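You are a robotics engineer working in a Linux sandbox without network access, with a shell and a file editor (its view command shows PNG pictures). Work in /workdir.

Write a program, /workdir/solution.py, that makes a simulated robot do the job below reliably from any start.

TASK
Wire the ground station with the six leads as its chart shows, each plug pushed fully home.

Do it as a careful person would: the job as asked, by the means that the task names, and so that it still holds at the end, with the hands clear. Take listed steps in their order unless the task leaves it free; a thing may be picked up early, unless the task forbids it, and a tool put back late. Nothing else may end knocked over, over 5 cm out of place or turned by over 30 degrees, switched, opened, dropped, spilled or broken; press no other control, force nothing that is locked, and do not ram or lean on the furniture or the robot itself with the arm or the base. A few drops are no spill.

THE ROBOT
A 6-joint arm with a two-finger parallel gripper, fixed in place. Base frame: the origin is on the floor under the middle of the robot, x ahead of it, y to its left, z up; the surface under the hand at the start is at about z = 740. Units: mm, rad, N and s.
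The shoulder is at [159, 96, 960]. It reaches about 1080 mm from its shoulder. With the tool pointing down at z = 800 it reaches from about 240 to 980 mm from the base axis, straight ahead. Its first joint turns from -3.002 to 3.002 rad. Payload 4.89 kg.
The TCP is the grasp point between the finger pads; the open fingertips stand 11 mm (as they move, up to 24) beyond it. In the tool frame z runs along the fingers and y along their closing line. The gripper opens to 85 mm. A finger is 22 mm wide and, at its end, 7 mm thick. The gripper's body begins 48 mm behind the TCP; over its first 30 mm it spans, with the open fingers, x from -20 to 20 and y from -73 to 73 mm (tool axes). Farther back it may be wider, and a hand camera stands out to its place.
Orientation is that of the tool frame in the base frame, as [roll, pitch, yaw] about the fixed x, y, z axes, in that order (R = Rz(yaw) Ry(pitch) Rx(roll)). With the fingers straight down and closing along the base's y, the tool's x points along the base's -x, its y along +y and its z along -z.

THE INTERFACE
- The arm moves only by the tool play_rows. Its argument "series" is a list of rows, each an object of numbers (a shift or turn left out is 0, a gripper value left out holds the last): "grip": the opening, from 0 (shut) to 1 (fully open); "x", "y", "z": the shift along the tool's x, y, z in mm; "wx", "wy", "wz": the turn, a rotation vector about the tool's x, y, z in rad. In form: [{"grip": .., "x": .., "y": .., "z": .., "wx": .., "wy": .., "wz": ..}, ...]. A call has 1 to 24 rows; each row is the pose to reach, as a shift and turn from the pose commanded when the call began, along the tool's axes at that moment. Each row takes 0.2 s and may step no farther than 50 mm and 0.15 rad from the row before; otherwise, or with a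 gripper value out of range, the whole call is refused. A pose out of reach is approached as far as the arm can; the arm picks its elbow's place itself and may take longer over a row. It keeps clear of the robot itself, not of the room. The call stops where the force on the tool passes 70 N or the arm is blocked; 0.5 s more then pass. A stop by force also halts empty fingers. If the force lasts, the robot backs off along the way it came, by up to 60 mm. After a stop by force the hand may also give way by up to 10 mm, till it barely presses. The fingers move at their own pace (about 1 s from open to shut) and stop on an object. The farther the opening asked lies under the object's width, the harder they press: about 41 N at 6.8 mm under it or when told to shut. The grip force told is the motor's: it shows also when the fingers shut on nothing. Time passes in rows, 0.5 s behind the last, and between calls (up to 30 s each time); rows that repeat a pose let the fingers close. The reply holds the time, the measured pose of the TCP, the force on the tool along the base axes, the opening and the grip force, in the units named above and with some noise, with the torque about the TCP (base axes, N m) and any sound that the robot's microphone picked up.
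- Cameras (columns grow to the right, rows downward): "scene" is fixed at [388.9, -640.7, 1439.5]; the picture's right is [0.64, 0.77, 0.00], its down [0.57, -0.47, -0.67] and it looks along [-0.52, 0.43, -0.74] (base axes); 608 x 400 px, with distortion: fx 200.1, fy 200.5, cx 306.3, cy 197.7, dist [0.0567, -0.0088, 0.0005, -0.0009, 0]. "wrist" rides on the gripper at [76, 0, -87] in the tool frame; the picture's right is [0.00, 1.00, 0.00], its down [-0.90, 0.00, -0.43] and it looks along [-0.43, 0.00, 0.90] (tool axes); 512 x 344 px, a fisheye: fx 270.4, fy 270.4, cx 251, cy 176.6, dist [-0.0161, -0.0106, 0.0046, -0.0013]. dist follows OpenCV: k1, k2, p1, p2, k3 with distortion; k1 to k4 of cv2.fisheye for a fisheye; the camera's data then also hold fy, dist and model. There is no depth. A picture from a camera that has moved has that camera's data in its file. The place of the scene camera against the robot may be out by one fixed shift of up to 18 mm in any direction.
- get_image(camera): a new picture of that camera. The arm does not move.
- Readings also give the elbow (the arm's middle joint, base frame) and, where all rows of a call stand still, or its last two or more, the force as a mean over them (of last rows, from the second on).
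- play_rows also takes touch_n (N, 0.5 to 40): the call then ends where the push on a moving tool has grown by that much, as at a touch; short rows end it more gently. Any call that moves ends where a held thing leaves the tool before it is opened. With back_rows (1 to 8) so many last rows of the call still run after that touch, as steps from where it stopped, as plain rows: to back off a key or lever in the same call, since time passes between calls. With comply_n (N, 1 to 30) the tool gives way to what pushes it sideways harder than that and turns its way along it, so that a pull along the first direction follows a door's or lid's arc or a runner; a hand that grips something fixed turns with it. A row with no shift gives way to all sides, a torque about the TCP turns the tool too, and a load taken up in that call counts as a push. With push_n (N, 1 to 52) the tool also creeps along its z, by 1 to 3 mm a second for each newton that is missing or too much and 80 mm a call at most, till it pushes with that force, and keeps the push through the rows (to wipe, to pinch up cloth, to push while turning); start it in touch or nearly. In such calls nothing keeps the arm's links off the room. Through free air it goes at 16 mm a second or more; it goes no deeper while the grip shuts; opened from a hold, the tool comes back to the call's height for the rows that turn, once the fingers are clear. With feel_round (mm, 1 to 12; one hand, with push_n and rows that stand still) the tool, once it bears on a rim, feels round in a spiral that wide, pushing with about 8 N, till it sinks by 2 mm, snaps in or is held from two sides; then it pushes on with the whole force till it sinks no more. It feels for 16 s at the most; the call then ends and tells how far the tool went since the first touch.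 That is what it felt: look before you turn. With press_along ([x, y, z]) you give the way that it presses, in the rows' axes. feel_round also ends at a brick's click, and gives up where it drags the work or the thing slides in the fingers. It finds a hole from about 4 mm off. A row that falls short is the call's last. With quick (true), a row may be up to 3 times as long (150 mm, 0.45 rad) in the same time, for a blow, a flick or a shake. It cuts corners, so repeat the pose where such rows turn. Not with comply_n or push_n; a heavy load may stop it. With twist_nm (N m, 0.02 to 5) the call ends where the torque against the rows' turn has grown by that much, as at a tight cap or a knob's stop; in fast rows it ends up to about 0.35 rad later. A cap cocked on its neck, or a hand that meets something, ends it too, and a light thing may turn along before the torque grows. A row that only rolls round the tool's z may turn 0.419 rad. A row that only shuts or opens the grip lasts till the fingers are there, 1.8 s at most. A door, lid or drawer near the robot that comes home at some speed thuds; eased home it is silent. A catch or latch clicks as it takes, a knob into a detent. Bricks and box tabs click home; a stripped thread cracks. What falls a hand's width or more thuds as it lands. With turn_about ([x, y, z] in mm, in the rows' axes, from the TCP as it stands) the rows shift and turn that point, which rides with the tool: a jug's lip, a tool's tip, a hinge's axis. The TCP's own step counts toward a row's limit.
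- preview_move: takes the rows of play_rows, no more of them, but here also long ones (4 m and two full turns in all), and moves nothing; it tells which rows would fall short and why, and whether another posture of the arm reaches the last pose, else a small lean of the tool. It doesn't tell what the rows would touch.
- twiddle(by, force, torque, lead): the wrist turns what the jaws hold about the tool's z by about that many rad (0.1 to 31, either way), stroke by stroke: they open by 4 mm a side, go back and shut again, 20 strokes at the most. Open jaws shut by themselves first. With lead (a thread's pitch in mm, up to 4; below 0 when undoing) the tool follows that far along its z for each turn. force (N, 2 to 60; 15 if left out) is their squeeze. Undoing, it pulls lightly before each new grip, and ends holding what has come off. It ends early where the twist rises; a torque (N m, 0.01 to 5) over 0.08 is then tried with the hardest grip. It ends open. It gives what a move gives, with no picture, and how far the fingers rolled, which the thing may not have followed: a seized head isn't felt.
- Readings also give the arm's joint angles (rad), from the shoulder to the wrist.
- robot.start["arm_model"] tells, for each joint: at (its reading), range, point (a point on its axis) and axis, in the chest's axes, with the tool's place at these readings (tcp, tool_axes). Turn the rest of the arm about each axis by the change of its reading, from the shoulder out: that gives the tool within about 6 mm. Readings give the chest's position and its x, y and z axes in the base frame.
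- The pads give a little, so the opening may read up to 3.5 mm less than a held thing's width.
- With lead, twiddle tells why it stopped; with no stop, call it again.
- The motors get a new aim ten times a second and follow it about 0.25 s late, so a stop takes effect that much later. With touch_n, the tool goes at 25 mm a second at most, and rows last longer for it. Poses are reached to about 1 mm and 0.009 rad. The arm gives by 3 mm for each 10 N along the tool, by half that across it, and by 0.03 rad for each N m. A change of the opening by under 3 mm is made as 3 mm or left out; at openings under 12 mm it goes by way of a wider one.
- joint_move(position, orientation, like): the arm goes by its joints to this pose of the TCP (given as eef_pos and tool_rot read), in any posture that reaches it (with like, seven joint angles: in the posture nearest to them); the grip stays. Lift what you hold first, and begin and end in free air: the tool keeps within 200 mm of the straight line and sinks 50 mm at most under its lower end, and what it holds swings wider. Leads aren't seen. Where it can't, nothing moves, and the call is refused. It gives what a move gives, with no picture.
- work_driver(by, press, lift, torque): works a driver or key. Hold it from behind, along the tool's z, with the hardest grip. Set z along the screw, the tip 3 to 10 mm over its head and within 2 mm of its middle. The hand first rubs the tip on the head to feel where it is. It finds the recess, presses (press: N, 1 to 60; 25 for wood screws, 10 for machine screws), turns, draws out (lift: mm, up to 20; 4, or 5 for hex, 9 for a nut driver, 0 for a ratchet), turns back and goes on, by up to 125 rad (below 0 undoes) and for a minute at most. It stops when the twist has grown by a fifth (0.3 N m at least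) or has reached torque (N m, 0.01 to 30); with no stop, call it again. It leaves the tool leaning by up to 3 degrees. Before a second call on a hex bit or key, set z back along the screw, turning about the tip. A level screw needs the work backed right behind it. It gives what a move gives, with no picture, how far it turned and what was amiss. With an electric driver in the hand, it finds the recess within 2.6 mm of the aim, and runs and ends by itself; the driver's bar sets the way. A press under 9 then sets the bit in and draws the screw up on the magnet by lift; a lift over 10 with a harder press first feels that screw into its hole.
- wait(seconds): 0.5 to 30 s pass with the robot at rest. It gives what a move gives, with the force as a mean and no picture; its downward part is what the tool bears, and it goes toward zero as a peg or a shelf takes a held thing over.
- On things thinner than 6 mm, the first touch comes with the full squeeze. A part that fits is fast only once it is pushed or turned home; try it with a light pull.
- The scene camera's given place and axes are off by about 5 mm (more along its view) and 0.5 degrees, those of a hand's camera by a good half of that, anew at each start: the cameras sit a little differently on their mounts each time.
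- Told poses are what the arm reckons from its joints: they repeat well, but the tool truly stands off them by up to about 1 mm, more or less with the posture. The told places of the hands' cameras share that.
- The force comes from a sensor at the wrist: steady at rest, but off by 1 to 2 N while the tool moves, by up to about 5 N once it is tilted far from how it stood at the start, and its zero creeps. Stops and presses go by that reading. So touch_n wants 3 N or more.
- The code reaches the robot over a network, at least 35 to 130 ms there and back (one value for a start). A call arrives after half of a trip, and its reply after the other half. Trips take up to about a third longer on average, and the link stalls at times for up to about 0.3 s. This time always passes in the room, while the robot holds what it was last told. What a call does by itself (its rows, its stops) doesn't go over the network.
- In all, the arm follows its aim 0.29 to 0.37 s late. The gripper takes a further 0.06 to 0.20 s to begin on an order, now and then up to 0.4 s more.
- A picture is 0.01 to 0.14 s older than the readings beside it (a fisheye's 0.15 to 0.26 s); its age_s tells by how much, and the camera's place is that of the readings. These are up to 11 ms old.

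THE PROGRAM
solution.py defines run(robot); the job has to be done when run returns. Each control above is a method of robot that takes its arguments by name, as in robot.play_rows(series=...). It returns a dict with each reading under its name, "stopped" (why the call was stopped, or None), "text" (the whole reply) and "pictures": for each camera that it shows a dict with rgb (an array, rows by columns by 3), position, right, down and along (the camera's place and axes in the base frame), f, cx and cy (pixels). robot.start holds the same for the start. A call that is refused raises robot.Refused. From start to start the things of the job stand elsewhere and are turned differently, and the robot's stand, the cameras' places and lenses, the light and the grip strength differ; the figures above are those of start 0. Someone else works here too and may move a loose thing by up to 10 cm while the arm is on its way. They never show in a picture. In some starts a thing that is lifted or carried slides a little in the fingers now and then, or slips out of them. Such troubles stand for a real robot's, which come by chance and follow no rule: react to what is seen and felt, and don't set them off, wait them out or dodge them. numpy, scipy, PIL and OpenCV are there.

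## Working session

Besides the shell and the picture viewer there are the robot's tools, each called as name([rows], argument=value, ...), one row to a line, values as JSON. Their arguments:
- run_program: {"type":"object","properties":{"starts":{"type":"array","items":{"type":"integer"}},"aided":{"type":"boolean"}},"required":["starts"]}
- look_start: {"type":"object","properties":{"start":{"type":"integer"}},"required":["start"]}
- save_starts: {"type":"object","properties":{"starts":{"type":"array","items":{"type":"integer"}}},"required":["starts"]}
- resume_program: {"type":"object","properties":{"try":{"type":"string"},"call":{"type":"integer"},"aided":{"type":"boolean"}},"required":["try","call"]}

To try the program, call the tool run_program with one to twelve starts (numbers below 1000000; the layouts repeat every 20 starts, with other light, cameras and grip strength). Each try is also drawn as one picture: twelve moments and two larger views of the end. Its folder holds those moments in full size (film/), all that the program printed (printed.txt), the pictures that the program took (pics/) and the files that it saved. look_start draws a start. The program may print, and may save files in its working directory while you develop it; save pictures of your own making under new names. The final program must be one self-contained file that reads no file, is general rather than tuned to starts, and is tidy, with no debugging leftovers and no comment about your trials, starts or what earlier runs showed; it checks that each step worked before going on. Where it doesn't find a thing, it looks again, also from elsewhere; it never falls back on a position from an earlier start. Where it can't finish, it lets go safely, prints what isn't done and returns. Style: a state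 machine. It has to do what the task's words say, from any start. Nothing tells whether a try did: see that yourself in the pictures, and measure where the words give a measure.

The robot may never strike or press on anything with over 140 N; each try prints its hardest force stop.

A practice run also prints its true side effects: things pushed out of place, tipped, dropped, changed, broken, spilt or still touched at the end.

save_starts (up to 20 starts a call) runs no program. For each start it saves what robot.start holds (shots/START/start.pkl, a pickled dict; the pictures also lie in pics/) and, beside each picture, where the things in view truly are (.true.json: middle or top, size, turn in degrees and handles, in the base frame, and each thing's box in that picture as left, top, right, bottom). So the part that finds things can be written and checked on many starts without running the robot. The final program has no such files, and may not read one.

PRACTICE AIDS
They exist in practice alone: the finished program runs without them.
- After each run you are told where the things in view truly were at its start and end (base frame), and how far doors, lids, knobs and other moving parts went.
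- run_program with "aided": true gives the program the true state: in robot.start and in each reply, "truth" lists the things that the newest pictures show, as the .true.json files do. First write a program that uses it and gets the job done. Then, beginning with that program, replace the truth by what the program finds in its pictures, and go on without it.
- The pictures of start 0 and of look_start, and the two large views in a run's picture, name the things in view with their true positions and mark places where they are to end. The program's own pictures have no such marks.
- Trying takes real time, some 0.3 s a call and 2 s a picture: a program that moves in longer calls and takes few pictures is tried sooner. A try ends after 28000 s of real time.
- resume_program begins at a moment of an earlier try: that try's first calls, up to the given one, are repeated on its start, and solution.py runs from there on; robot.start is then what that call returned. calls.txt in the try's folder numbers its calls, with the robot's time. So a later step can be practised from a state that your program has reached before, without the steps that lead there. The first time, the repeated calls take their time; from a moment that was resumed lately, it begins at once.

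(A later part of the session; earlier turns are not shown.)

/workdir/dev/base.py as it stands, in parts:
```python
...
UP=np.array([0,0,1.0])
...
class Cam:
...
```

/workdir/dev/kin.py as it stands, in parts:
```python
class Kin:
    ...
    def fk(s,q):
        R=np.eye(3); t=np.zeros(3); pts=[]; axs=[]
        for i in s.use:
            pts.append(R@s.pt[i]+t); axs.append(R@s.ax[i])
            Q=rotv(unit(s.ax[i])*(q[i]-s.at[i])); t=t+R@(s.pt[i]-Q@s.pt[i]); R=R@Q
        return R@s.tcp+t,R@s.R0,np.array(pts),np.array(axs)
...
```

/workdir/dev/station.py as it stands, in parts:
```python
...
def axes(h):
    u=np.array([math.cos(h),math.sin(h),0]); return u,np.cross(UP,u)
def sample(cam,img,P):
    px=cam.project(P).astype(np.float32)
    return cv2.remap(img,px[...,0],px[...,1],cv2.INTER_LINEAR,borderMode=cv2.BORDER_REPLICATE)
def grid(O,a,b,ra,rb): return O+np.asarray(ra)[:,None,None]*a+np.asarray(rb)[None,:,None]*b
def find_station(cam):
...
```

```bash
cd /workdir; cat dev/exp.py dev/e7.py dev/mont.py dev/pairs.py; cat runs/010_start9/printed.txt | cut -c1-220
```

```text
class X:
    def __init__(s,robot,O,h,he):
        s.robot=robot; s.a=Arm(robot); s.kin=Kin(robot.start if 'arm_model' in robot.start else pickle.load(open('/workdir/shots/9/start.pkl','rb'))); s.O=np.array(O); s.h=h; s.he=np.array(he); s.u,s.v=axes(h)
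    def go(s,p,R=None,**kw): return go(s.a,s.kin,p,s.a.cR if R is None else R,**kw)
    def shots(s,w=True,sc=True):
        if w: s.robot.get_image(camera='wrist')
        if sc: s.robot.get_image(camera='scene')
    def show(s,t,r): print(t,r['time'],r['eef_pos'],r['tool_rot'],'F',r['contact_force'],'T',r['wrist_torque'],'w',r['gripper_width'],'q6',r['joint angles'][6],r['stopped'],[l for l in r['text'].split('\n') if l.split(':')[0] not in r],{k:r[k] for k in r if 'sound' in k})
    def pick(s,c,yaw,front,th=40,tiplen=9,z=746):
        a=s.a; th=math.radians(th); g=math.radians(yaw-90); d,e=axes(g); c=np.array([*c,z],float)
        corner=c+d*(front-19); corner[2]=741.3
        for dg in (0,.03,-.03,.06,-.06,.09,-.09,.12,-.12,.15,-.15):
            R=tool_frame(g+dg,math.pi/2-th)@FLIP; p=corner-R@[-11,0,24.2]
            q0=np.array(a.r['joint angles']); q0[6]=0
            qs=[s.kin.ik(q0,p+UP*k,R@FLIP) for k in(0,80)]
            if all(abs(q[6])>0.11 for q in qs): break
        s.go(p+UP*80,R,grip=0.33); r=a.move(p,R,step=20,hold=2); r=a.move(p,R,grip=0,hold=1); s.show('shut',r)
        s.tip=R.T@(corner*[1,1,0]+UP*z+axes(g+dg)[0]*(19+tiplen)-p); s.th=th
        a.move(p+UP*50,R,step=20)
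    def S(s,name): return s.O+s.v*SOCKETS[name][0]
    def tip_to(s,P,R,**kw): return s.go(P-R@s.tip,R,pivot=s.tip,**kw)
    def insert(s,name,R,off=(0,0),hover=True):
        S=s.S(name)+s.u*off[0]+s.v*off[1]; a=s.a
        s.tip_to(S+UP*20,R); r=s.tip_to(S+UP*3,R); s.show('hover',r); s.shots(sc=False)
        r=a.move(a.cp-UP*20,R,step=1,touch_n=4); s.show('touch',r); print('tip rel',(a.p+a.R@s.tip-s.S(name)).round(1))
        r=s.robot.play_rows(series=[{"x":0.}]*4,push_n=22,feel_round=4,press_along=[float(x) for x in a.R.T@-UP]); a.take(r); a.cp,a.cR=a.p.copy(),a.R.copy(); s.show('feel',r); print('tip rel',(a.p+a.R@s.tip-s.S(name)).round(1))
        s.shots()
    def release(s):
        a=s.a; r=a.move(a.cp,grip=0.25,hold=1); s.show('open',r); r=a.move(a.cp-a.cR[:,2]*45+UP*15,step=15); r=a.move(a.cp-s.u*60+UP*130); s.show('away',r)
    def overview(s,vv,uu=-110):
        s.go(s.O+s.v*vv+s.u*uu+UP*230,tool_frame(s.h,-0.1),grip=1); s.shots()
    def path(s,poses,**kw):
        for i in range(0,len(poses),24):
            r=s.a.play(poses[i:i+24],**kw)
            if r['stopped']: print('STOP',r['stopped']); break
        return r
    def turn(s,P,lean):
        a=s.a; R0=a.cR.copy(); t0=a.cp+R0@s.tip; y=R0[:,1]*-1; g=math.atan2(-y[0],y[1]); sg=np.sign(a.r['joint angles'][6])
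        yaw=((s.h-sg*lean-g-math.pi)*sg)%(2*math.pi)*sg; n=34; poses=[]
        for k in range(1,n+1):
            f=k/n; R=rotv(UP*yaw*max(0,(f-0.2)/0.8))@rotv(y*math.pi/2*min(1,f/0.55))@R0
            poses.append((t0+(P-t0)*f-R@s.tip,R))
        r=s.path(poses[:17]); s.shots(w=False); r=s.path(poses[17:]); s.show('turned',r); s.shots(w=False)
        return R
def run(robot):
    x=X(robot,[762.4,-202.1,783],math.radians(-45),[0.81,3.44,2.1,0.04,-0.71,0.31]); a=x.a
    x.show=lambda t,r:print(t,r['eef_pos'],r['contact_force'],r['gripper_width'],r['joint angles'][6],(r['stopped'] or '')[:50])
    def log(r,name):
        print('  ',(a.p+a.R@x.tip-x.S(name)).round(1),'cmd',(a.cp+a.cR@x.tip-x.S(name))[2].round(1),r['mean force'],[l for l in r['text'].split('\n') if l.split(':')[0] not in r],[(k,r[k]) for k in r if k not in K])
    for c,yaw,front,tl,name,z,off,lean in[((597.6,-211.3),63.5,14,11,'RECORDER USB',744,(0,0),0),((485,-316),55,14,9,'RECORDER 5V',746,(-0.5,0),0.4),((553,-231),62,11.5,14,'RECEIVER OUT',746,(-0.7,0),0.4)]:
        x.pick(c,yaw,front,th=45,tiplen=tl,z=z); x.shots(sc=False)
        S=x.S(name)+x.u*off[0]; R=x.turn(S-x.u*60+UP*30,lean)
        x.tip_to(S+UP*20,R); r=x.tip_to(S+UP*1,R); K=set(r); x.shots(sc=False); print(name)
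        for k in range(22):
            r=a.move(a.cp-UP*(1.5 if k>2 else 1),hold=2); log(r,name)
            if r['mean force'][2]>36: break
        x.shots(sc=False)
        for k in range(22):
            r=a.move(a.cp+UP*(1 if r['mean force'][2]<8 else 3),hold=2); log(r,name)
            if r['mean force'][2]<-5 or (a.p+a.R@x.tip-S)[2]>-4: break
        r=robot.play_rows(series=[{'x':0.}]*8,push_n=30,press_along=[float(x) for x in a.R.T@-UP]); a.take(r); a.cp,a.cR=a.p.copy(),a.R.copy(); print(r['text'][-900:].replace('\n',' | ')[:400]); log(r,name)
        x.release(); x.overview(SOCKETS[name][0])
import sys, cv2, numpy as np
# usage: mont.py out cols scale files...
out=sys.argv[1]; cols=int(sys.argv[2]); s=float(sys.argv[3])
ims=[cv2.imread(f) for f in sys.argv[4:]]
ims=[cv2.resize(i,None,fx=s,fy=s,interpolation=cv2.INTER_CUBIC if s>1 else cv2.INTER_AREA) for i in ims]
h=max(i.shape[0] for i in ims); w=max(i.shape[1] for i in ims)
rows=(len(ims)+cols-1)//cols
M=np.zeros((rows*h,cols*w,3),np.uint8)
for k,i in enumerate(ims):
    M[k//cols*h:k//cols*h+i.shape[0],k%cols*w:k%cols*w+i.shape[1]]=i
    cv2.putText(M,str(k),(k%cols*w+3,k//cols*h+16),0,0.6,(0,255,255),2)
cv2.imwrite(out,M)
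import sys,cv2,numpy as np,glob,os
# pairs.py run x0 y0 x1 y1 cols ids...   (scene crop | wrist)
run=sys.argv[1]; x0,y0,x1,y1,cols=map(int,sys.argv[2:7]); ims=[]
for n in sys.argv[7:]:
    f=glob.glob(f'{run}/pics/{int(n):03d}_*.png')[0]; i=cv2.imread(f)
    if 'scene' in f: i=i[y0:y1,x0:x1]; s=min(344/i.shape[0],400/i.shape[1]); i=cv2.resize(i,None,fx=s,fy=s,interpolation=cv2.INTER_CUBIC)
    else: i=i[:,56:456]
    c=np.zeros((344,400,3),np.uint8); c[:i.shape[0],:i.shape[1]]=i[:344,:400]; cv2.putText(c,n,(3,16),0,0.6,(0,255,255),2); ims.append(c)
while len(ims)%cols: ims.append(ims[0]*0)
cv2.imwrite('view/a.png',np.vstack([np.hstack(ims[i:i+cols]) for i in range(0,len(ims),cols)]))
shut [584.3, -205.1, 766.1] [-1.0, 0.3, 1.2] 15.9 2.985 
turned [582.2, -265.4, 852.5] [-0.7, 0.9, -0.2] 15.9 0.082 
RECORDER USB
   [-0.1 -0.  -0.1] cmd 0.0 [-0.67, 0.77, 0.23] [] []
   [-0.1  0.1 -0.9] cmd -1.0 [-0.96, 0.48, 0.09] [] []
   [-0.1 -0.1 -2. ] cmd -2.0 [-0.75, 0.38, 0.79] [] []
   [ 0.4 -0.2 -3.5] cmd -3.5 [-0.09, 0.41, 2.36] [] []
   [ 0.3 -0.3 -4.2] cmd -5.0 [-0.2, 0.43, 4.66] [] []
   [ 0.3 -0.4 -5.1] cmd -6.5 [-0.41, 0.85, 5.76] [] []
   [ 0.3 -0.4 -5.5] cmd -8.0 [-0.64, 0.94, 8.49] [] []
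   [ 0.1 -0.3 -6.5] cmd -9.5 [-0.4, 0.71, 8.97] [] []
   [ 0.6 -0.5 -7.1] cmd -11.0 [-0.92, 0.78, 11.34] [] []
   [ 0.6 -0.5 -7.4] cmd -12.5 [-1.15, 0.91, 13.38] [] []
   [ 0.4 -0.3 -7.7] cmd -14.0 [-1.2, 1.07, 15.39] [] []
   [  0.5  -0.2 -11.6] cmd -15.5 [-1.02, 0.66, 10.43] [] [('heard', 'snap')]
   [  0.5  -0.2 -11.8] cmd -17.0 [-1.87, 1.26, 13.97] [] []
   [  0.5  -0.2 -11.8] cmd -18.5 [-2.0, 1.29, 16.25] [] []
   [  0.6  -0.2 -11.8] cmd -20.0 [-2.49, 1.7, 19.94] [] []
   [  0.6  -0.3 -11.8] cmd -21.5 [-2.64, 1.84, 22.3] [] []
   [  0.6  -0.4 -12. ] cmd -23.0 [-2.69, 1.91, 24.66] [] []
   [  0.7  -0.4 -12.1] cmd -24.5 [-2.66, 2.01, 28.78] [] []
   [  1.1  -0.7 -13.6] cmd -26.0 [-1.89, 1.01, 28.69] [] []
   [  1.1  -0.8 -13.8] cmd -27.5 [-2.44, 1.58, 30.54] [] []
   [  1.1  -0.8 -13.9] cmd -29.0 [-2.88, 2.09, 34.55] [] []
   [  1.1  -0.8 -13.8] cmd -30.5 [-3.0, 2.14, 36.85] [] []
   [  1.1  -0.8 -13.8] cmd -27.5 [-2.33, 1.6, 31.57] [] []
   [  1.   -0.8 -13.8] cmd -24.5 [0.78, -0.13, 25.36] [] []
   [  1.   -0.7 -13.9] cmd -21.5 [1.0, -0.48, 20.65] [] []
   [  1.   -0.6 -13.8] cmd -18.5 [1.63, -0.98, 14.71] [] []
   [  0.8  -0.6 -13.8] cmd -15.5 [2.27, -1.48, 8.56] [] []
   [  0.9  -0.7 -13.8] cmd -12.5 [2.59, -1.87, 1.92] [] []
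   [  1.   -0.8 -13.7] cmd -11.5 [2.64, -1.92, -0.36] [] []
   [  1.   -0.7 -13.7] cmd -10.5 [2.87, -2.12, -2.18] [] []
   [  1.   -0.6 -13.8] cmd -9.5 [3.13, -2.36, -3.96] [] []
   [  0.9  -0.7 -13.7] cmd -8.5 [3.32, -2.51, -5.92] [] []
time: 68.3 | eef_pos: [625.3, -308.2, 807.7] | tool_rot: [3.138, 0.815, 2.355] | contact_force: [-2.4, 1.8, 29.1] | mean force: [-1.41, 1.35, 22.19] | wrist_torque: [-0.42, -0.39, 0.04] | gripper_width: 15.9 | grip_force
   [  1.1  -0.9 -14. ] cmd -14.0 [-1.41, 1.35, 22.19] [] []
open [625.3, -308.1, 807.8] [-1.5, 0.8, 0.6] 21.5 0.073 
resync [  0.6  -1.4 -12.2]
away [560.4, -243.8, 971.7] [-2.2, 1.6, -0.4] 21.5 0.091 
shut [472.8, -307.1, 766.6] [-1.1, 0.8, 0.2] 11.8 2.819 
turned [517.4, -335.2, 851.3] [-2.0, 1.7, -0.1] 11.8 0.323 
RECORDER 5V
   [-0.8  1.2  1.3] cmd 0.0 [-1.99, 1.17, 3.3] [] []
   [-0.2  1.   0.9] cmd -1.0 [-1.58, 0.73, 5.34] [] []
   [0.5 0.3 0.7] cmd -2.0 [0.14, -0.07, 5.3] [] []
   [ 0.4  0.2 -0.8] cmd -3.5 [0.82, 0.03, 6.18] [] []
   [ 0.3  0.2 -1.1] cmd -5.0 [0.52, 0.48, 8.46] [] []
   [ 0.4  0.1 -2.3] cmd -6.5 [0.43, 0.23, 8.61] [] []
   [ 0.4  0.1 -2.7] cmd -8.0 [0.18, 0.56, 10.6] [] []
   [ 0.5  0.2 -3.2] cmd -9.5 [0.09, 0.71, 13.19] [] []
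   [ 0.3  0.2 -3.5] cmd -11.0 [0.34, 0.74, 15.65] [] []
   [ 0.6  0.4 -7.6] cmd -12.5 [1.25, -1.04, 10.53] [] [('heard', 'snap')]
   [ 0.6  0.4 -7.7] cmd -14.0 [0.55, -0.16, 13.96] [] []
   [ 0.6  0.4 -7.7] cmd -15.5 [0.37, -0.04, 15.97] [] []
   [ 0.6  0.3 -7.7] cmd -17.0 [-0.13, 0.44, 19.74] [] []
   [ 0.7  0.3 -7.7] cmd -18.5 [-0.24, 0.61, 21.76] [] []
   [ 0.6  0.4 -7.7] cmd -20.0 [-0.52, 0.93, 25.79] [] []
   [ 0.6  0.4 -7.7] cmd -21.5 [-0.74, 0.95, 29.73] [] []
   [ 0.7  0.3 -7.7] cmd -23.0 [-0.79, 1.12, 32.5] [] []
   [ 0.7  0.1 -7.6] cmd -24.5 [-0.85, 1.19, 34.87] [] []
   [ 0.9 -0.2 -7.8] cmd -26.0 [-2.8, 2.29, 38.83] [] []
   [ 0.8 -0.2 -7.8] cmd -23.0 [-0.36, 0.5, 33.43] [] []
   [ 0.8 -0.2 -7.9] cmd -20.0 [-0.11, 0.19, 26.69] [] []
   [ 0.6 -0.1 -8.1] cmd -17.0 [0.26, -0.23, 20.34] [] []
   [ 0.5 -0.2 -8.1] cmd -14.0 [0.92, -0.85, 14.57] [] []
   [ 0.5 -0.1 -8.1] cmd -11.0 [1.37, -1.14, 8.53] [] []
   [ 0.5 -0.1 -8. ] cmd -8.0 [1.77, -1.29, 3.89] [] []
   [ 0.5 -0.1 -8.1] cmd -7.0 [1.94, -1.31, 1.85] [] []
   [ 0.4  0.1 -8.1] cmd -6.0 [2.25, -1.48, -0.09] [] []
resync [ 0.7 -0.4 -3. ]
   [ 0.4  0.  -8.1] cmd -8.1 [2.51, -1.71, -2.08] [] []
   [ 0.4  0.1 -8.1] cmd -7.1 [2.74, -1.81, -4.24] [] []
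   [ 0.4  0.1 -8.1] cmd -6.1 [2.92, -1.95, -6.48] [] []
time: 141.2 | eef_pos: [559.7, -377.7, 811.6] | tool_rot: [3.136, 0.815, 1.951] | contact_force: [-0.1, 0.6, 30.6] | mean force: [-0.05, 0.64, 22.13] | wrist_torque: [-0.45, -0.24, 0.06] | gripper_width: 11.8 | grip_forc
   [ 0.6 -0.1 -8.1] cmd -8.1 [-0.05, 0.64, 22.13] [] []
open [559.7, -377.7, 811.7] [-1.1, 0.8, 0.8] 20.7 0.318 
resync [  0.2  -1.2 -12.5]
away [505.5, -305.8, 975.3] [-1.9, 1.2, -0.7] 20.7 0.354 
shut [538.1, -222.7, 766.4] [-1.1, 0.2, 0.7] 11.8 2.923 
turned [636.5, -217.0, 855.8] [-1.8, 2.3, 0.0] 11.8 0.637 
RECEIVER OUT
   [-0.3 -0.4  0.6] cmd 0.0 [-1.48, 1.91, 0.37] [] []
   [-0.2 -0.3 -0.3] cmd -1.0 [-1.39, 1.9, 0.9] [] []
   [-0.1 -0.4 -0.6] cmd -2.0 [-0.6, 1.31, 2.71] [] []
   [ 0.9 -0.7 -2.2] cmd -3.5 [1.35, 0.12, 3.2] [] []
   [ 0.8 -0.7 -2.7] cmd -5.0 [1.5, 0.1, 4.1] [] []
   [ 0.8 -0.8 -4. ] cmd -6.5 [1.58, 0.02, 4.96] [] []
   [ 0.7 -0.9 -6.8] cmd -8.0 [1.36, -0.48, 4.02] [] []
   [ 0.7 -0.8 -7.4] cmd -9.5 [0.86, -0.32, 5.99] [] []
   [ 0.7 -0.8 -7.9] cmd -11.0 [0.51, -0.28, 7.98] [] []
   [ 0.9 -0.8 -8.3] cmd -12.5 [0.13, -0.28, 10.0] [] []
   [ 0.8 -0.9 -8.7] cmd -14.0 [-0.29, -0.26, 12.02] [] []
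   [ 0.9 -0.9 -9.2] cmd -15.5 [-0.67, -0.3, 14.08] [] []
   [  0.8  -0.8 -13.1] cmd -17.0 [-0.41, -0.85, 9.87] [] [('heard', 'snap')]
   [  0.8  -0.8 -13.1] cmd -18.5 [-1.21, -0.27, 10.81] [] []
   [  0.9  -0.8 -13.1] cmd -20.0 [-1.86, -0.25, 14.82] [] []
   [  1.   -0.8 -13.1] cmd -21.5 [-2.09, -0.46, 17.21] [] []
   [  0.9  -0.8 -13.2] cmd -23.0 [-2.64, -0.47, 21.31] [] []
   [  1.   -0.8 -13.1] cmd -24.5 [-2.87, -0.61, 23.45] [] []
   [  1.   -0.9 -13.1] cmd -26.0 [-3.5, -0.58, 27.37] [] []
   [  1.2  -0.8 -13.4] cmd -27.5 [-3.73, -0.62, 29.23] [] []
   [  1.3  -0.8 -13.4] cmd -29.0 [-4.4, -0.43, 32.92] [] []
   [  1.2  -0.9 -13.5] cmd -30.5 [-4.63, -0.49, 34.84] [] []
   [  1.2  -0.8 -13.4] cmd -27.5 [-3.95, -0.97, 31.4] [] []
   [  1.2  -0.8 -13.5] cmd -24.5 [-3.03, -1.28, 25.82] [] []
   [  1.2  -0.8 -13.5] cmd -21.5 [-2.19, -1.3, 19.88] [] []
   [  1.1  -0.7 -13.5] cmd -18.5 [-1.4, -1.07, 13.52] [] []
   [  0.9  -0.8 -13.5] cmd -15.5 [-0.44, -0.97, 7.21] [] []
   [  1.   -0.8 -13.5] cmd -14.5 [-0.18, -0.7, 4.98] [] []
   [  0.9  -0.8 -13.5] cmd -13.5 [0.13, -0.71, 2.99] [] []
   [  0.9  -0.8 -13.5] cmd -12.5 [0.47, -0.74, 0.9] [] []
   [  0.8  -0.8 -13.5] cmd -11.5 [0.68, -0.81, -1.2] [] []
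resync [ 1.3 -1.2 -3. ]
   [  0.8  -0.8 -13.5] cmd -13.5 [0.9, -0.89, -3.34] [] []
   [  0.9  -0.7 -13.4] cmd -12.5 [1.06, -0.98, -5.52] [] []
time: 217.0 | eef_pos: [678.8, -259.6, 811.2] | tool_rot: [3.135, 0.815, 1.948] | contact_force: [-2.8, -0.5, 28.5] | mean force: [-2.27, 0.18, 22.46] | wrist_torque: [-0.54, -0.3, 0.1] | gripper_width: 11.8 | grip_force
   [  0.9  -1.  -13.5] cmd -13.5 [-2.27, 0.18, 22.46] [] []
open [678.8, -259.6, 811.3] [-2.5, 1.5, 1.0] 20.7 0.593 
resync [ -0.1  -1.2 -12. ]
away [623.5, -187.6, 974.6] [-1.8, 0.9, 0.0] 20.7 0.688 
```

```bash
cd /workdir; ls runs/010_start9/pics | grep png; python3 dev/mont.py view/a.png 3 1 runs/010_start9/pics/*wrist.png; cat runs/010_start9/pics/008_wrist.json
```

```text
000_scene.png
000_wrist.png
008_wrist.png
011_scene.png
013_scene.png
016_wrist.png
045_wrist.png
065_wrist.png
066_scene.png
074_wrist.png
076_scene.png
078_scene.png
081_wrist.png
105_wrist.png
125_wrist.png
126_scene.png
133_wrist.png
135_scene.png
137_scene.png
140_wrist.png
166_wrist.png
185_wrist.png
186_scene.png
{"position": [577.0, -201.2, 931.0], "right": [-0.4455, -0.8953, 0.0025], "down": [-0.8439, 0.4191, -0.335], "along": [0.2989, -0.1514, -0.9422], "f": 270.4, "cx": 251.0, "cy": 176.6, "fy": 270.4, "dist": [-0.0161, -0.0106, 0.0046, -0.0013], "model": "fisheye", "age_s": 0.169}
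```

View /workdir/view/a.png

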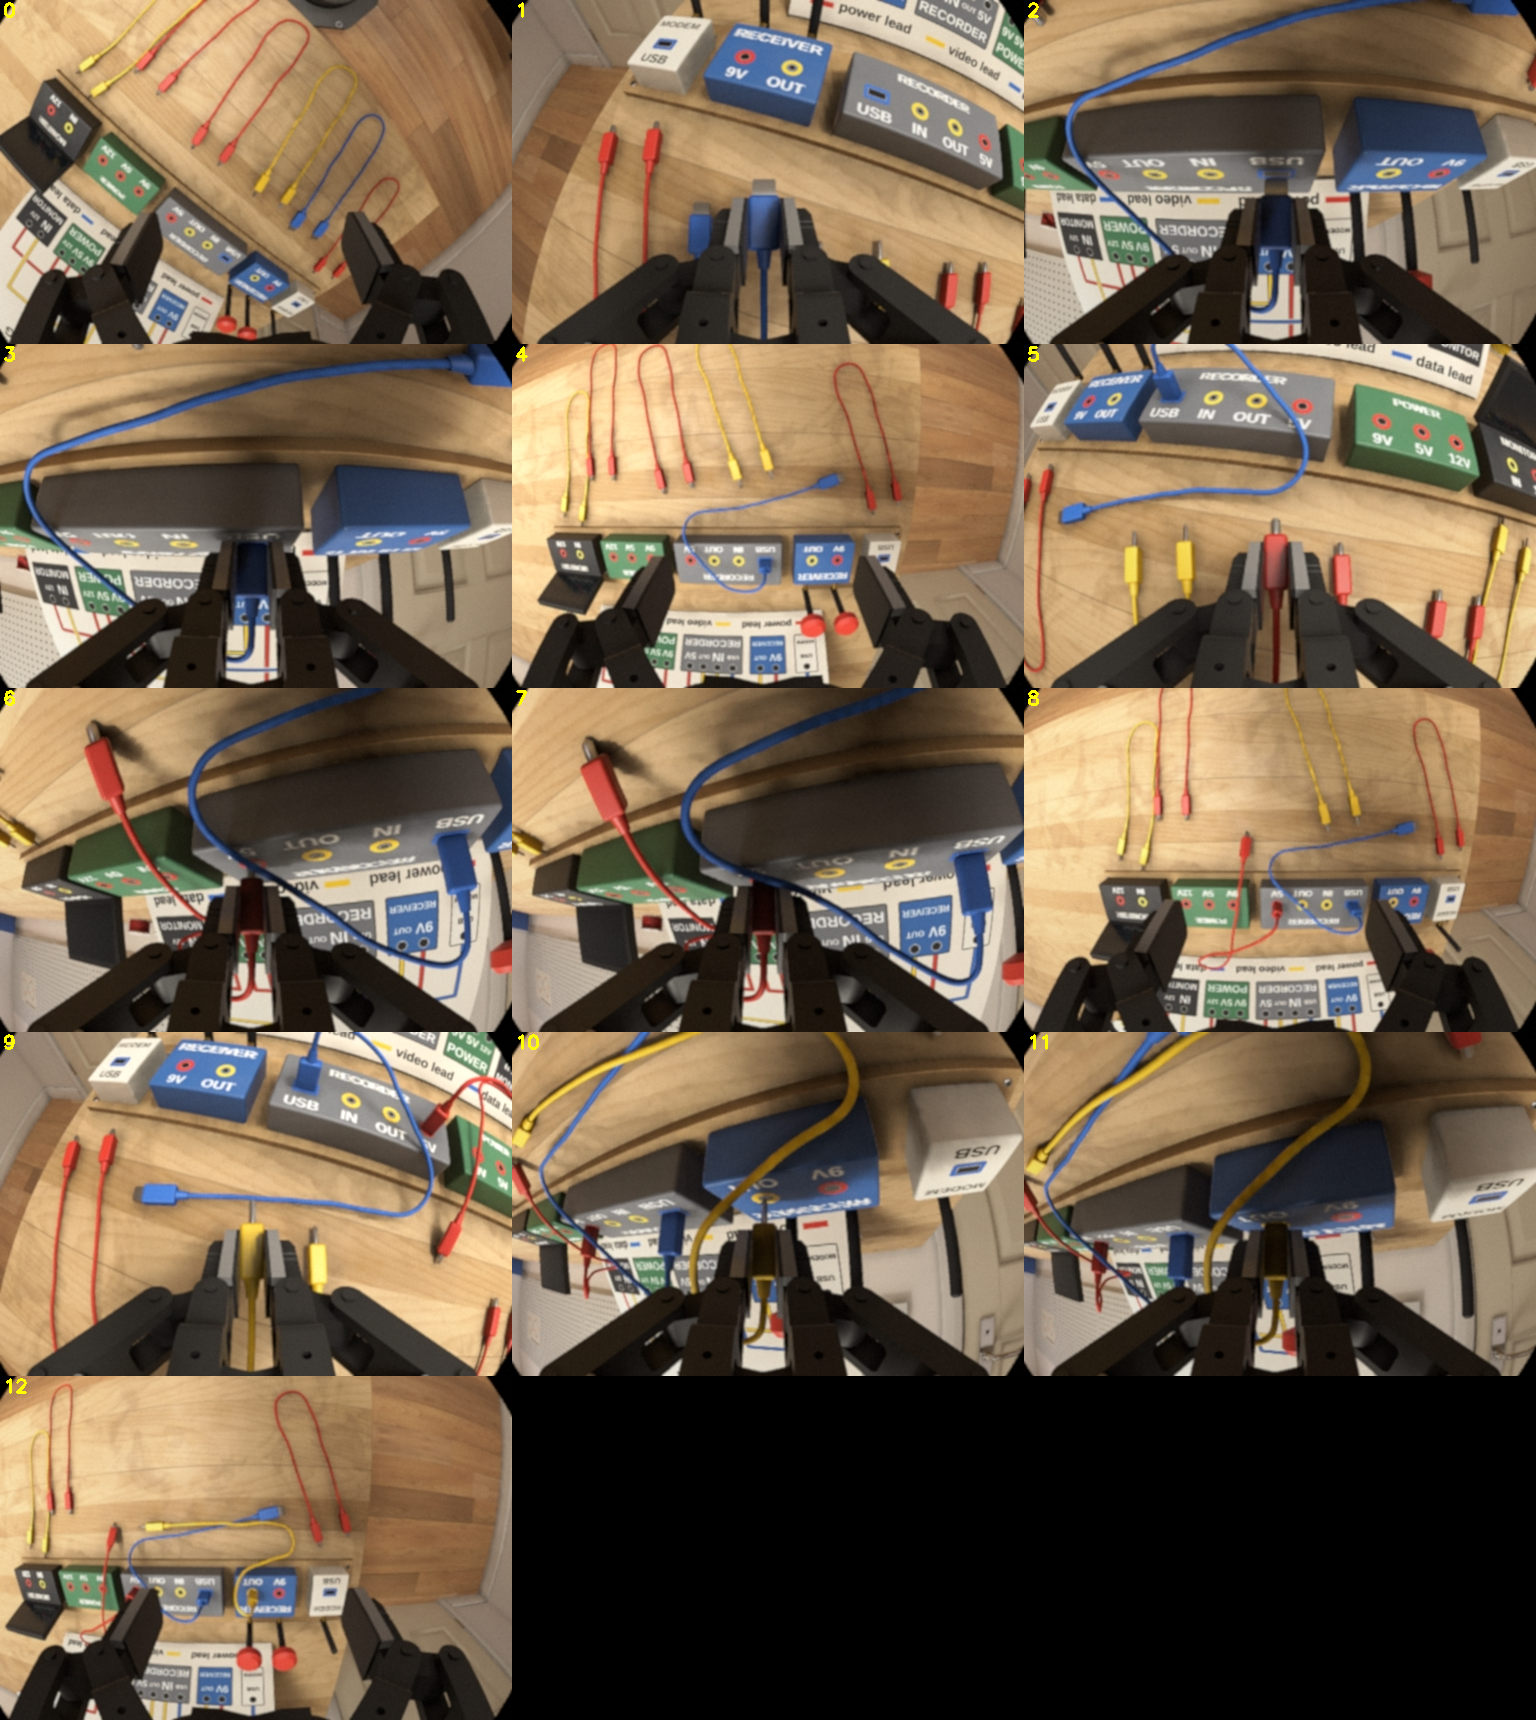

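```bash
cd /workdir; python3 -c "
import pickle,numpy as np
exec(open('dev/base.py').read()+open('dev/station.py').read()+open('dev/kin.py').read())
np.set_printoptions(precision=1,suppress=True)
for s in (0,9):
    st=pickle.load(open(f'shots/{s}/start.pkl','rb')); print(st['arm_model']); k=Kin(st); p,R,pts,axs=k.fk(st['joint angles']); print((pts-p)@R, axs@R)
print([ (np.array(pickle.load(open(f'shots/{s}/start.pkl','rb'))['arm_model']['point'][0]).round(0).tolist(), pickle.load(open(f'shots/{s}/start.pkl','rb'))['chest position']) for s in range(0,20,3)])
"; cat dev/e2.py; cat shots/0/pics/*wrist.true.json | head -c 2500; ls runs/004_start0/pics; python3 dev/mont.py view/a.png 5 0.62 $(for s in 0 1 2 3 4 5 6 7 8 9; do ls runs/004_start$s/pics/*wrist.png | sed -n 2p; done; for s in 10 11 12 13 14 15 16 17 18 19; do ls runs/005_start$s/pics/*wrist.png | sed -n 2p; done)
```

```text
{'at': [-0.79849, 0.18658, 0.0, 1.47899, 1.66417, 1.57132, -0.79762], 'range': [[-2.96706, 2.96706], [-1.65806, 1.95477], [0.0, 0.0], [0.03491, 2.86234], [-1.15192, 4.76475], [-2.96706, 2.96706], [-3.05433, 3.05433]], 'point': [[60.0, 0.0, 0.0], [158.8, 96.3, 0.0], [158.8, 96.3, 0.0], [120.0, -51.6, 417.6], [392.3, -331.1, 380.6], [483.3, -242.5, 380.6], [552.9, -314.0, 280.4]], 'axis': [[0.0, 0.0, 1.0], [0.7163, 0.6978, 0.0], [0.0, 0.0, 0.0], [0.7163, 0.6978, 0.0], [-0.7163, -0.6978, 0.0], [-0.6978, 0.7163, 0.0014], [-0.0014, 0.0006, -1.0]], 'slides': [False, False, False, False, False, False, False], 'tcp': [552.8, -313.9, 138.4], 'tool_axes': [[-1.0, 0.0009, 0.0014], [0.0009, 1.0, 0.0006], [-0.0014, 0.0006, -1.0]]}
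[[ 492.8  313.5  139.7]
 [ 394.1  409.8  139.7]
 [ 433.3  262.3 -278. ]
 [ 160.8  -17.1 -242. ]
 [  69.9   71.5 -242.1]
 [   0.1   -0.  -142. ]] [[ 0.   0.  -1. ]
 [-0.7  0.7 -0. ]
 [-0.7  0.7 -0. ]
 [ 0.7 -0.7  0. ]
 [ 0.7  0.7  0. ]
 [ 0.  -0.   1. ]]
{'at': [-0.94457, -0.05236, 0.0, 1.982, 1.92981, 1.57167, -0.94422], 'range': [[-2.96706, 2.96706], [-1.65806, 1.95477], [0.0, 0.0], [0.03491, 2.86234], [-1.15192, 4.76475], [-2.96706, 2.96706], [-3.05433, 3.05433]], 'point': [[60.0, 0.0, 0.0], [171.8, 80.9, 0.0], [171.8, 80.9, 0.0], [52.7, 22.1, 424.4], [267.8, -275.3, 286.7], [370.7, -200.8, 286.7], [429.2, -281.9, 186.8]], 'axis': [[0.0, 0.0, 1.0], [0.8102, 0.5862, 0.0], [0.0, 0.0, 0.0], [0.8102, 0.5862, 0.0], [-0.8102, -0.5862, 0.0], [-0.5862, 0.8102, -0.0001], [-0.0006, -0.0006, -1.0]], 'slides': [False, False, False, False, False, False, False], 'tcp': [429.2, -282.0, 44.7], 'tool_axes': [[-1.0, 0.0002, 0.0006], [0.0002, 1.0, -0.0006], [-0.0006, -0.0006, -1.0]]}
[[ 369.2  281.5   44.6]
 [ 257.5  362.4   44.6]
 [ 376.8  303.7 -379.8]
 [ 161.5    6.5 -242. ]
 [  58.7   81.  -242. ]
 [   0.1    0.  -142.1]] [[ 0.   0.  -1. ]
 [-0.8  0.6 -0. ]
 [-0.8  0.6 -0. ]
 [ 0.8 -0.6  0. ]
 [ 0.6  0.8 -0. ]
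 [-0.  -0.   1. ]]
[([60.0, 0.0, 0.0], [0.2, -0.1, 960.0]), ([60.0, 0.0, 0.0], [0.0, -0.0, 960.2]), ([60.0, 0.0, 0.0], [-0.2, -0.0, 959.9]), ([60.0, 0.0, 0.0], [0.2, -0.0, 959.9]), ([60.0, 0.0, 0.0], [-0.2, -0.0, 959.9]), ([60.0, 0.0, 0.0], [0.0, 0.0, 960.1]), ([60.0, 0.0, 0.0], [0.1, 0.1, 960.0])]
def run(robot):
    a=Arm(robot); out=[]
    def shot():
        r=robot.get_image(camera='wrist'); r['p']=a.p; r['R']=a.R; out.append(r)
    h=math.radians(-45)
    a.move([a.p[0],a.p[1],1150],hold=0)
    a.move([450,-450,1150],tool_frame(h,-0.35),hold=3); shot()
    a.move([430,-430,1030],tool_frame(h,0.5),hold=3); shot()
    pickle.dump(out,open('e2.pkl','wb'))
{"time_s": 0.0, "things": [{"name": "power lead", "centre": [472.0, -188.0, 743.0], "corners": [[413.0, -136.0, 742.0], [397.0, -166.0, 742.0], [543.0, -250.0, 746.0], [564.0, -212.0, 746.0]], "top_z": 746.0, "box": [286, 10, 369, 113]}, {"name": "power plug", "centre": [583.0, -222.0, 746.0], "size": [12.0, 12.0, 46.0], "yaw": 62.0, "tilt": 90, "foot_top_z": [740.0, 752.0], "box": [297, 108, 314, 133]}, {"name": "power plug", "centre": [562.0, -261.0, 746.0], "size": [12.0, 12.0, 46.0], "yaw": 62.0, "tilt": 90, "foot_top_z": [740.0, 752.0], "box": [275, 96, 293, 121]}, {"name": "power lead", "centre": [273.0, -443.0, 743.0], "corners": [[211.0, -391.0, 742.0], [198.0, -418.0, 742.0], [346.0, -507.0, 746.0], [361.0, -466.0, 746.0]], "top_z": 746.0, "box": [133, -86, 208, 1]}, {"name": "power plug", "centre": [382.0, -473.0, 746.0], "size": [12.0, 12.0, 46.0], "yaw": 70.0, "tilt": 90, "foot_top_z": [740.0, 752.0], "box": [147, -4, 161, 23]}, {"name": "power plug", "centre": [367.0, -515.0, 746.0], "size": [12.0, 12.0, 46.0], "yaw": 70.0, "tilt": 90, "foot_top_z": [740.0, 752.0], "box": [124, -8, 140, 19]}, {"name": "power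 lead", "centre": [175.0, -444.0, 743.0], "corners": [[118.0, -390.0, 742.0], [101.0, -419.0, 742.0], [243.0, -510.0, 746.0], [265.0, -472.0, 746.0]], "top_z": 746.0, "box": [132, -118, 210, -45]}, {"name": "power plug", "centre": [284.0, -483.0, 746.0], "size": [12.0, 12.0, 46.0], "yaw": 59.0, "tilt": 90, "foot_top_z": [740.0, 752.0], "box": [141, -52, 159, -28]}, {"name": "power plug", "centre": [262.0, -521.0, 746.0], "size": [12.0, 12.0, 46.0], "yaw": 59.0, "tilt": 90, "foot_top_z": [740.0, 752.0], "box": [121, -58, 141, -34]}, {"name": "video lead", "centre": [349.0, -299.0, 743.0], "corners": [[291.0, -246.0, 742.0], [383.0, -387.0, 746.0], [419.0, -361.0, 746.0], [319.0, -226.0, 742.0]], "top_z": 746.0, "box": [203, -46, 314, 27]}, {"name": "video plug", "centre": [433.0, -381.0, 746.0], "size": [12.0, 12.0, 51.0], "yaw": 35.0, "tilt": 90, "foot_top_z": [740.0, 752.0], "box": [196, 22, 223, 42]}, {"name": "video plug", "centre": [397.0, -407.0, 746.0], "size": [12.0, 12.0, 51.0], "yaw": 35.0, "tilt": 90, "foot_top_z": [740.0, 752.0], "box": [180, 2, 208, 23]}, {"name": "video lead", "centre": [101.0, -528.0, 743.0], "corners": [[51.0, -468.0, 742.0], [31.0, -495.0, 742.0], [161.0, -601.0, 746.0], [188.0, -566.0, 746.0]], "top_z": 746.0, "box": [90, -108, 150, -63]}, {"name": "video plug", "centre": [207.0, -581.0, 746.0], "size": [12000_scene.json
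000_scene.png
000_wrist.json
000_wrist.png
003_wrist.json
003_wrist.png
006_wrist.json
006_wrist.png
```

View /workdir/view/a.png

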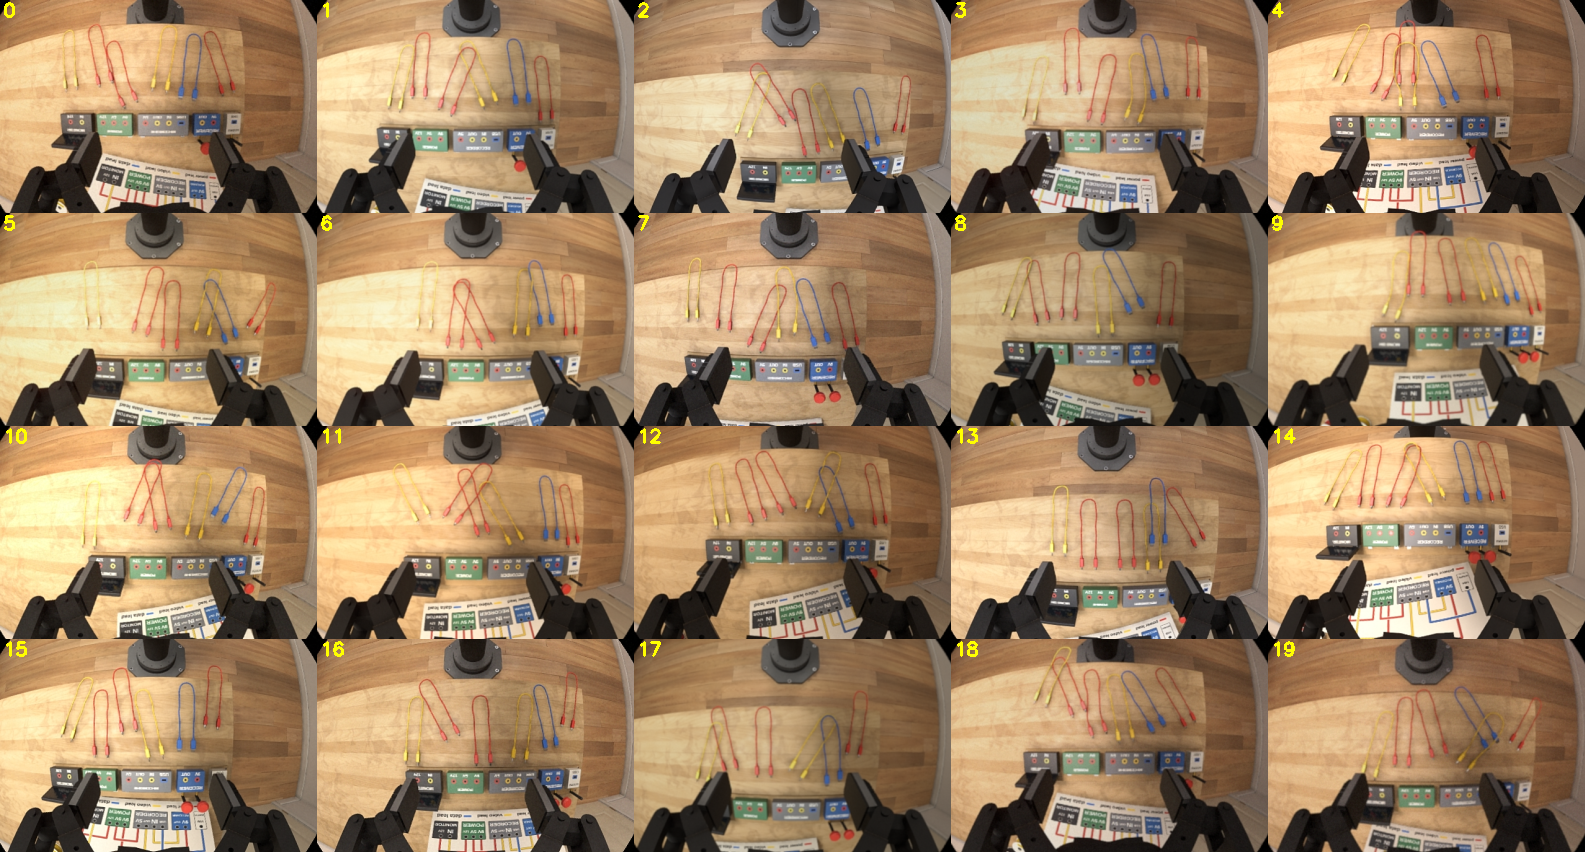

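```bash
cd /workdir; cat > dev/t7.py <<'E'
import pickle,numpy as np,json
exec(open('dev/base.py').read()+open('dev/station.py').read()+open('dev/kin.py').read())
np.set_printoptions(precision=0,suppress=True,linewidth=200)
for s in range(20):
    o=pickle.load(open(f'runs/00{4 if s<10 else 5}_start{s}/e2.pkl','rb'))
    sc,h,O=find_station(Cam(o[0]['pictures']['wrist'])); u,v=axes(h); A=np.column_stack([u,v,UP]); O0=O*[1,1,0]+UP*740
    T=o[1]['truth']; T=T['things'] if isinstance(T,dict) else T
    if s==0:
        for t in T:
            if 'plug' not in t['name'] and 'lead' not in t['name']: print(t['name'],((np.array(t['centre'])-O0)@A),{k:t[k] for k in t if k not in('name','centre','box')})
    print(s,O,[(t['name'][:6],((np.array(t['centre'])-O0)@A).round().tolist(),t.get('yaw')) for t in T if any(k in t['name'] for k in('chart','spool','reel'))])
E
python3 dev/t7.py; python3 dev/mont.py view/a.png 2 1.5 runs/005_start14/pics/006_wrist.png runs/004_start4/pics/006_wrist.png runs/005_start14/pics/000_scene.png runs/004_start9/pics/000_scene.png
```

```text
0 [ 653. -304.  782.] []
1 [ 684. -343.  782.] []
2 [ 868. -306.  782.] []
3 [ 726. -305.  782.] []
4 [ 662. -308.  782.] []
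5 [ 793. -308.  782.] []
6 [ 796. -305.  782.] []
7 [ 691. -417.  782.] []
8 [ 658. -378.  782.] []
9 [ 759. -195.  782.] []
10 [ 764. -272.  782.] []
11 [ 763. -276.  782.] []
12 [ 686. -273.  782.] []
13 [ 836. -338.  782.] []
14 [ 614. -276.  782.] []
15 [ 654. -377.  782.] []
16 [ 762. -272.  782.] []
17 [ 761. -418.  782.] []
18 [ 684. -268.  782.] []
19 [ 796. -301.  782.] []
```

View /workdir/view/a.png

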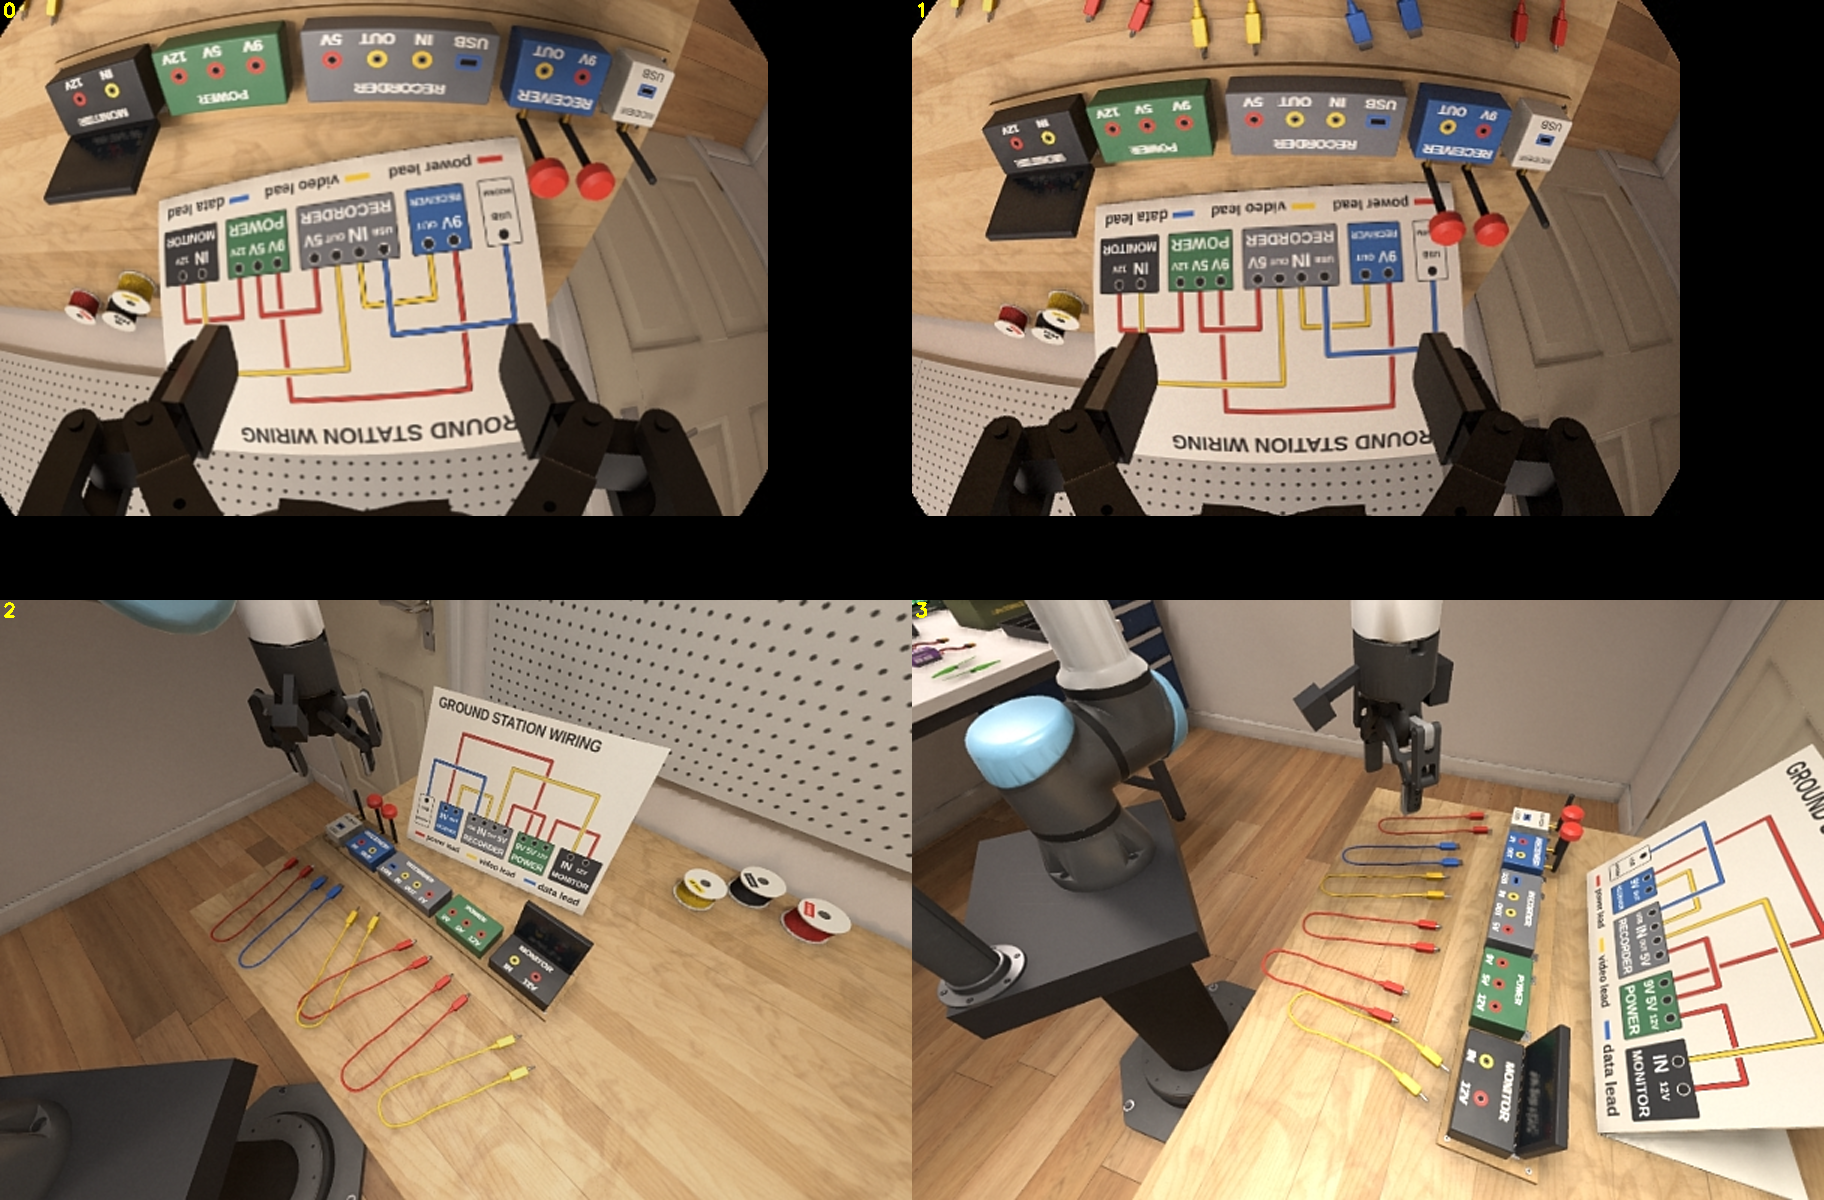

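```bash
cd /workdir; cat > dev/t8.py <<'E'
import pickle,numpy as np,json
exec(open('dev/base.py').read()+open('dev/station.py').read()+open('dev/kin.py').read())
np.set_printoptions(precision=2,suppress=True,linewidth=200)
for s in range(20):
    o=pickle.load(open(f'runs/00{4 if s<10 else 5}_start{s}/e2.pkl','rb'))[0]
    c=Cam(o['pictures']['wrist']); T=o['truth']; T=T['things'] if isinstance(T,dict) else T
    out=[]
    for t in T:
        if t['name']=='video plug':
            d,e=axes(math.radians(t['yaw']-90)); P=np.array(t['centre'])+UP*4
            g=lambda Q:np.median(sample(c,c.rgb,grid(Q,d,e,np.arange(-9,9,2.),np.arange(-2,2.1,1))).reshape(-1,3),0).astype(int)
            # correct for camera error: take best of offsets
            cand=[g(P+e*k) for k in range(-5,6)]; y=max(cand,key=lambda q:(q[1]+10)/(q[2]+10))
            out.append((y.tolist(),g(P+e*20).tolist()))
    print(s,out[::2])
E
python3 dev/t8.py
```

```text
0 [([253, 214, 93], [158, 119, 77]), ([227, 199, 118], [236, 188, 136])]
1 [([244, 209, 80], [159, 132, 97]), ([158, 130, 69], [238, 201, 152])]
2 [([214, 178, 58], [140, 112, 80]), ([245, 246, 160], [209, 178, 140])]
3 [([213, 170, 59], [147, 116, 86]), ([149, 122, 69], [217, 186, 146])]
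4 [([255, 238, 130], [216, 171, 128]), ([255, 254, 163], [221, 175, 129])]
5 [([225, 179, 50], [149, 112, 71]), ([200, 166, 101], [246, 227, 172])]
6 [([224, 178, 54], [158, 122, 81]), ([216, 188, 134], [249, 222, 171])]
7 [([252, 224, 105], [178, 144, 106]), ([146, 112, 33], [214, 179, 143])]
8 [([205, 177, 77], [155, 131, 97]), ([207, 198, 109], [173, 143, 103])]
9 [([236, 196, 70], [169, 136, 93]), ([195, 172, 100], [199, 169, 131])]
10 [([224, 175, 55], [149, 111, 71]), ([252, 250, 169], [246, 203, 149])]
11 [([210, 160, 44], [148, 107, 68]), ([211, 174, 90], [254, 212, 151])]
12 [([196, 151, 47], [124, 92, 60]), ([153, 119, 54], [203, 159, 112])]
13 [([219, 177, 58], [133, 101, 72]), ([255, 254, 154], [218, 183, 146])]
14 [([255, 226, 92], [197, 156, 111]), ([159, 124, 46], [252, 203, 147])]
15 [([255, 239, 114], [191, 153, 107]), ([224, 204, 113], [239, 199, 149])]
16 [([202, 158, 43], [156, 124, 86]), ([255, 238, 122], [206, 172, 128])]
17 [([216, 191, 79], [153, 123, 82]), ([72, 65, 30], [96, 90, 85])]
18 [([205, 161, 67], [147, 115, 80]), ([175, 147, 80], [225, 187, 140])]
19 [([163, 126, 39], [126, 94, 66]), ([207, 180, 90], [188, 151, 113])]
```

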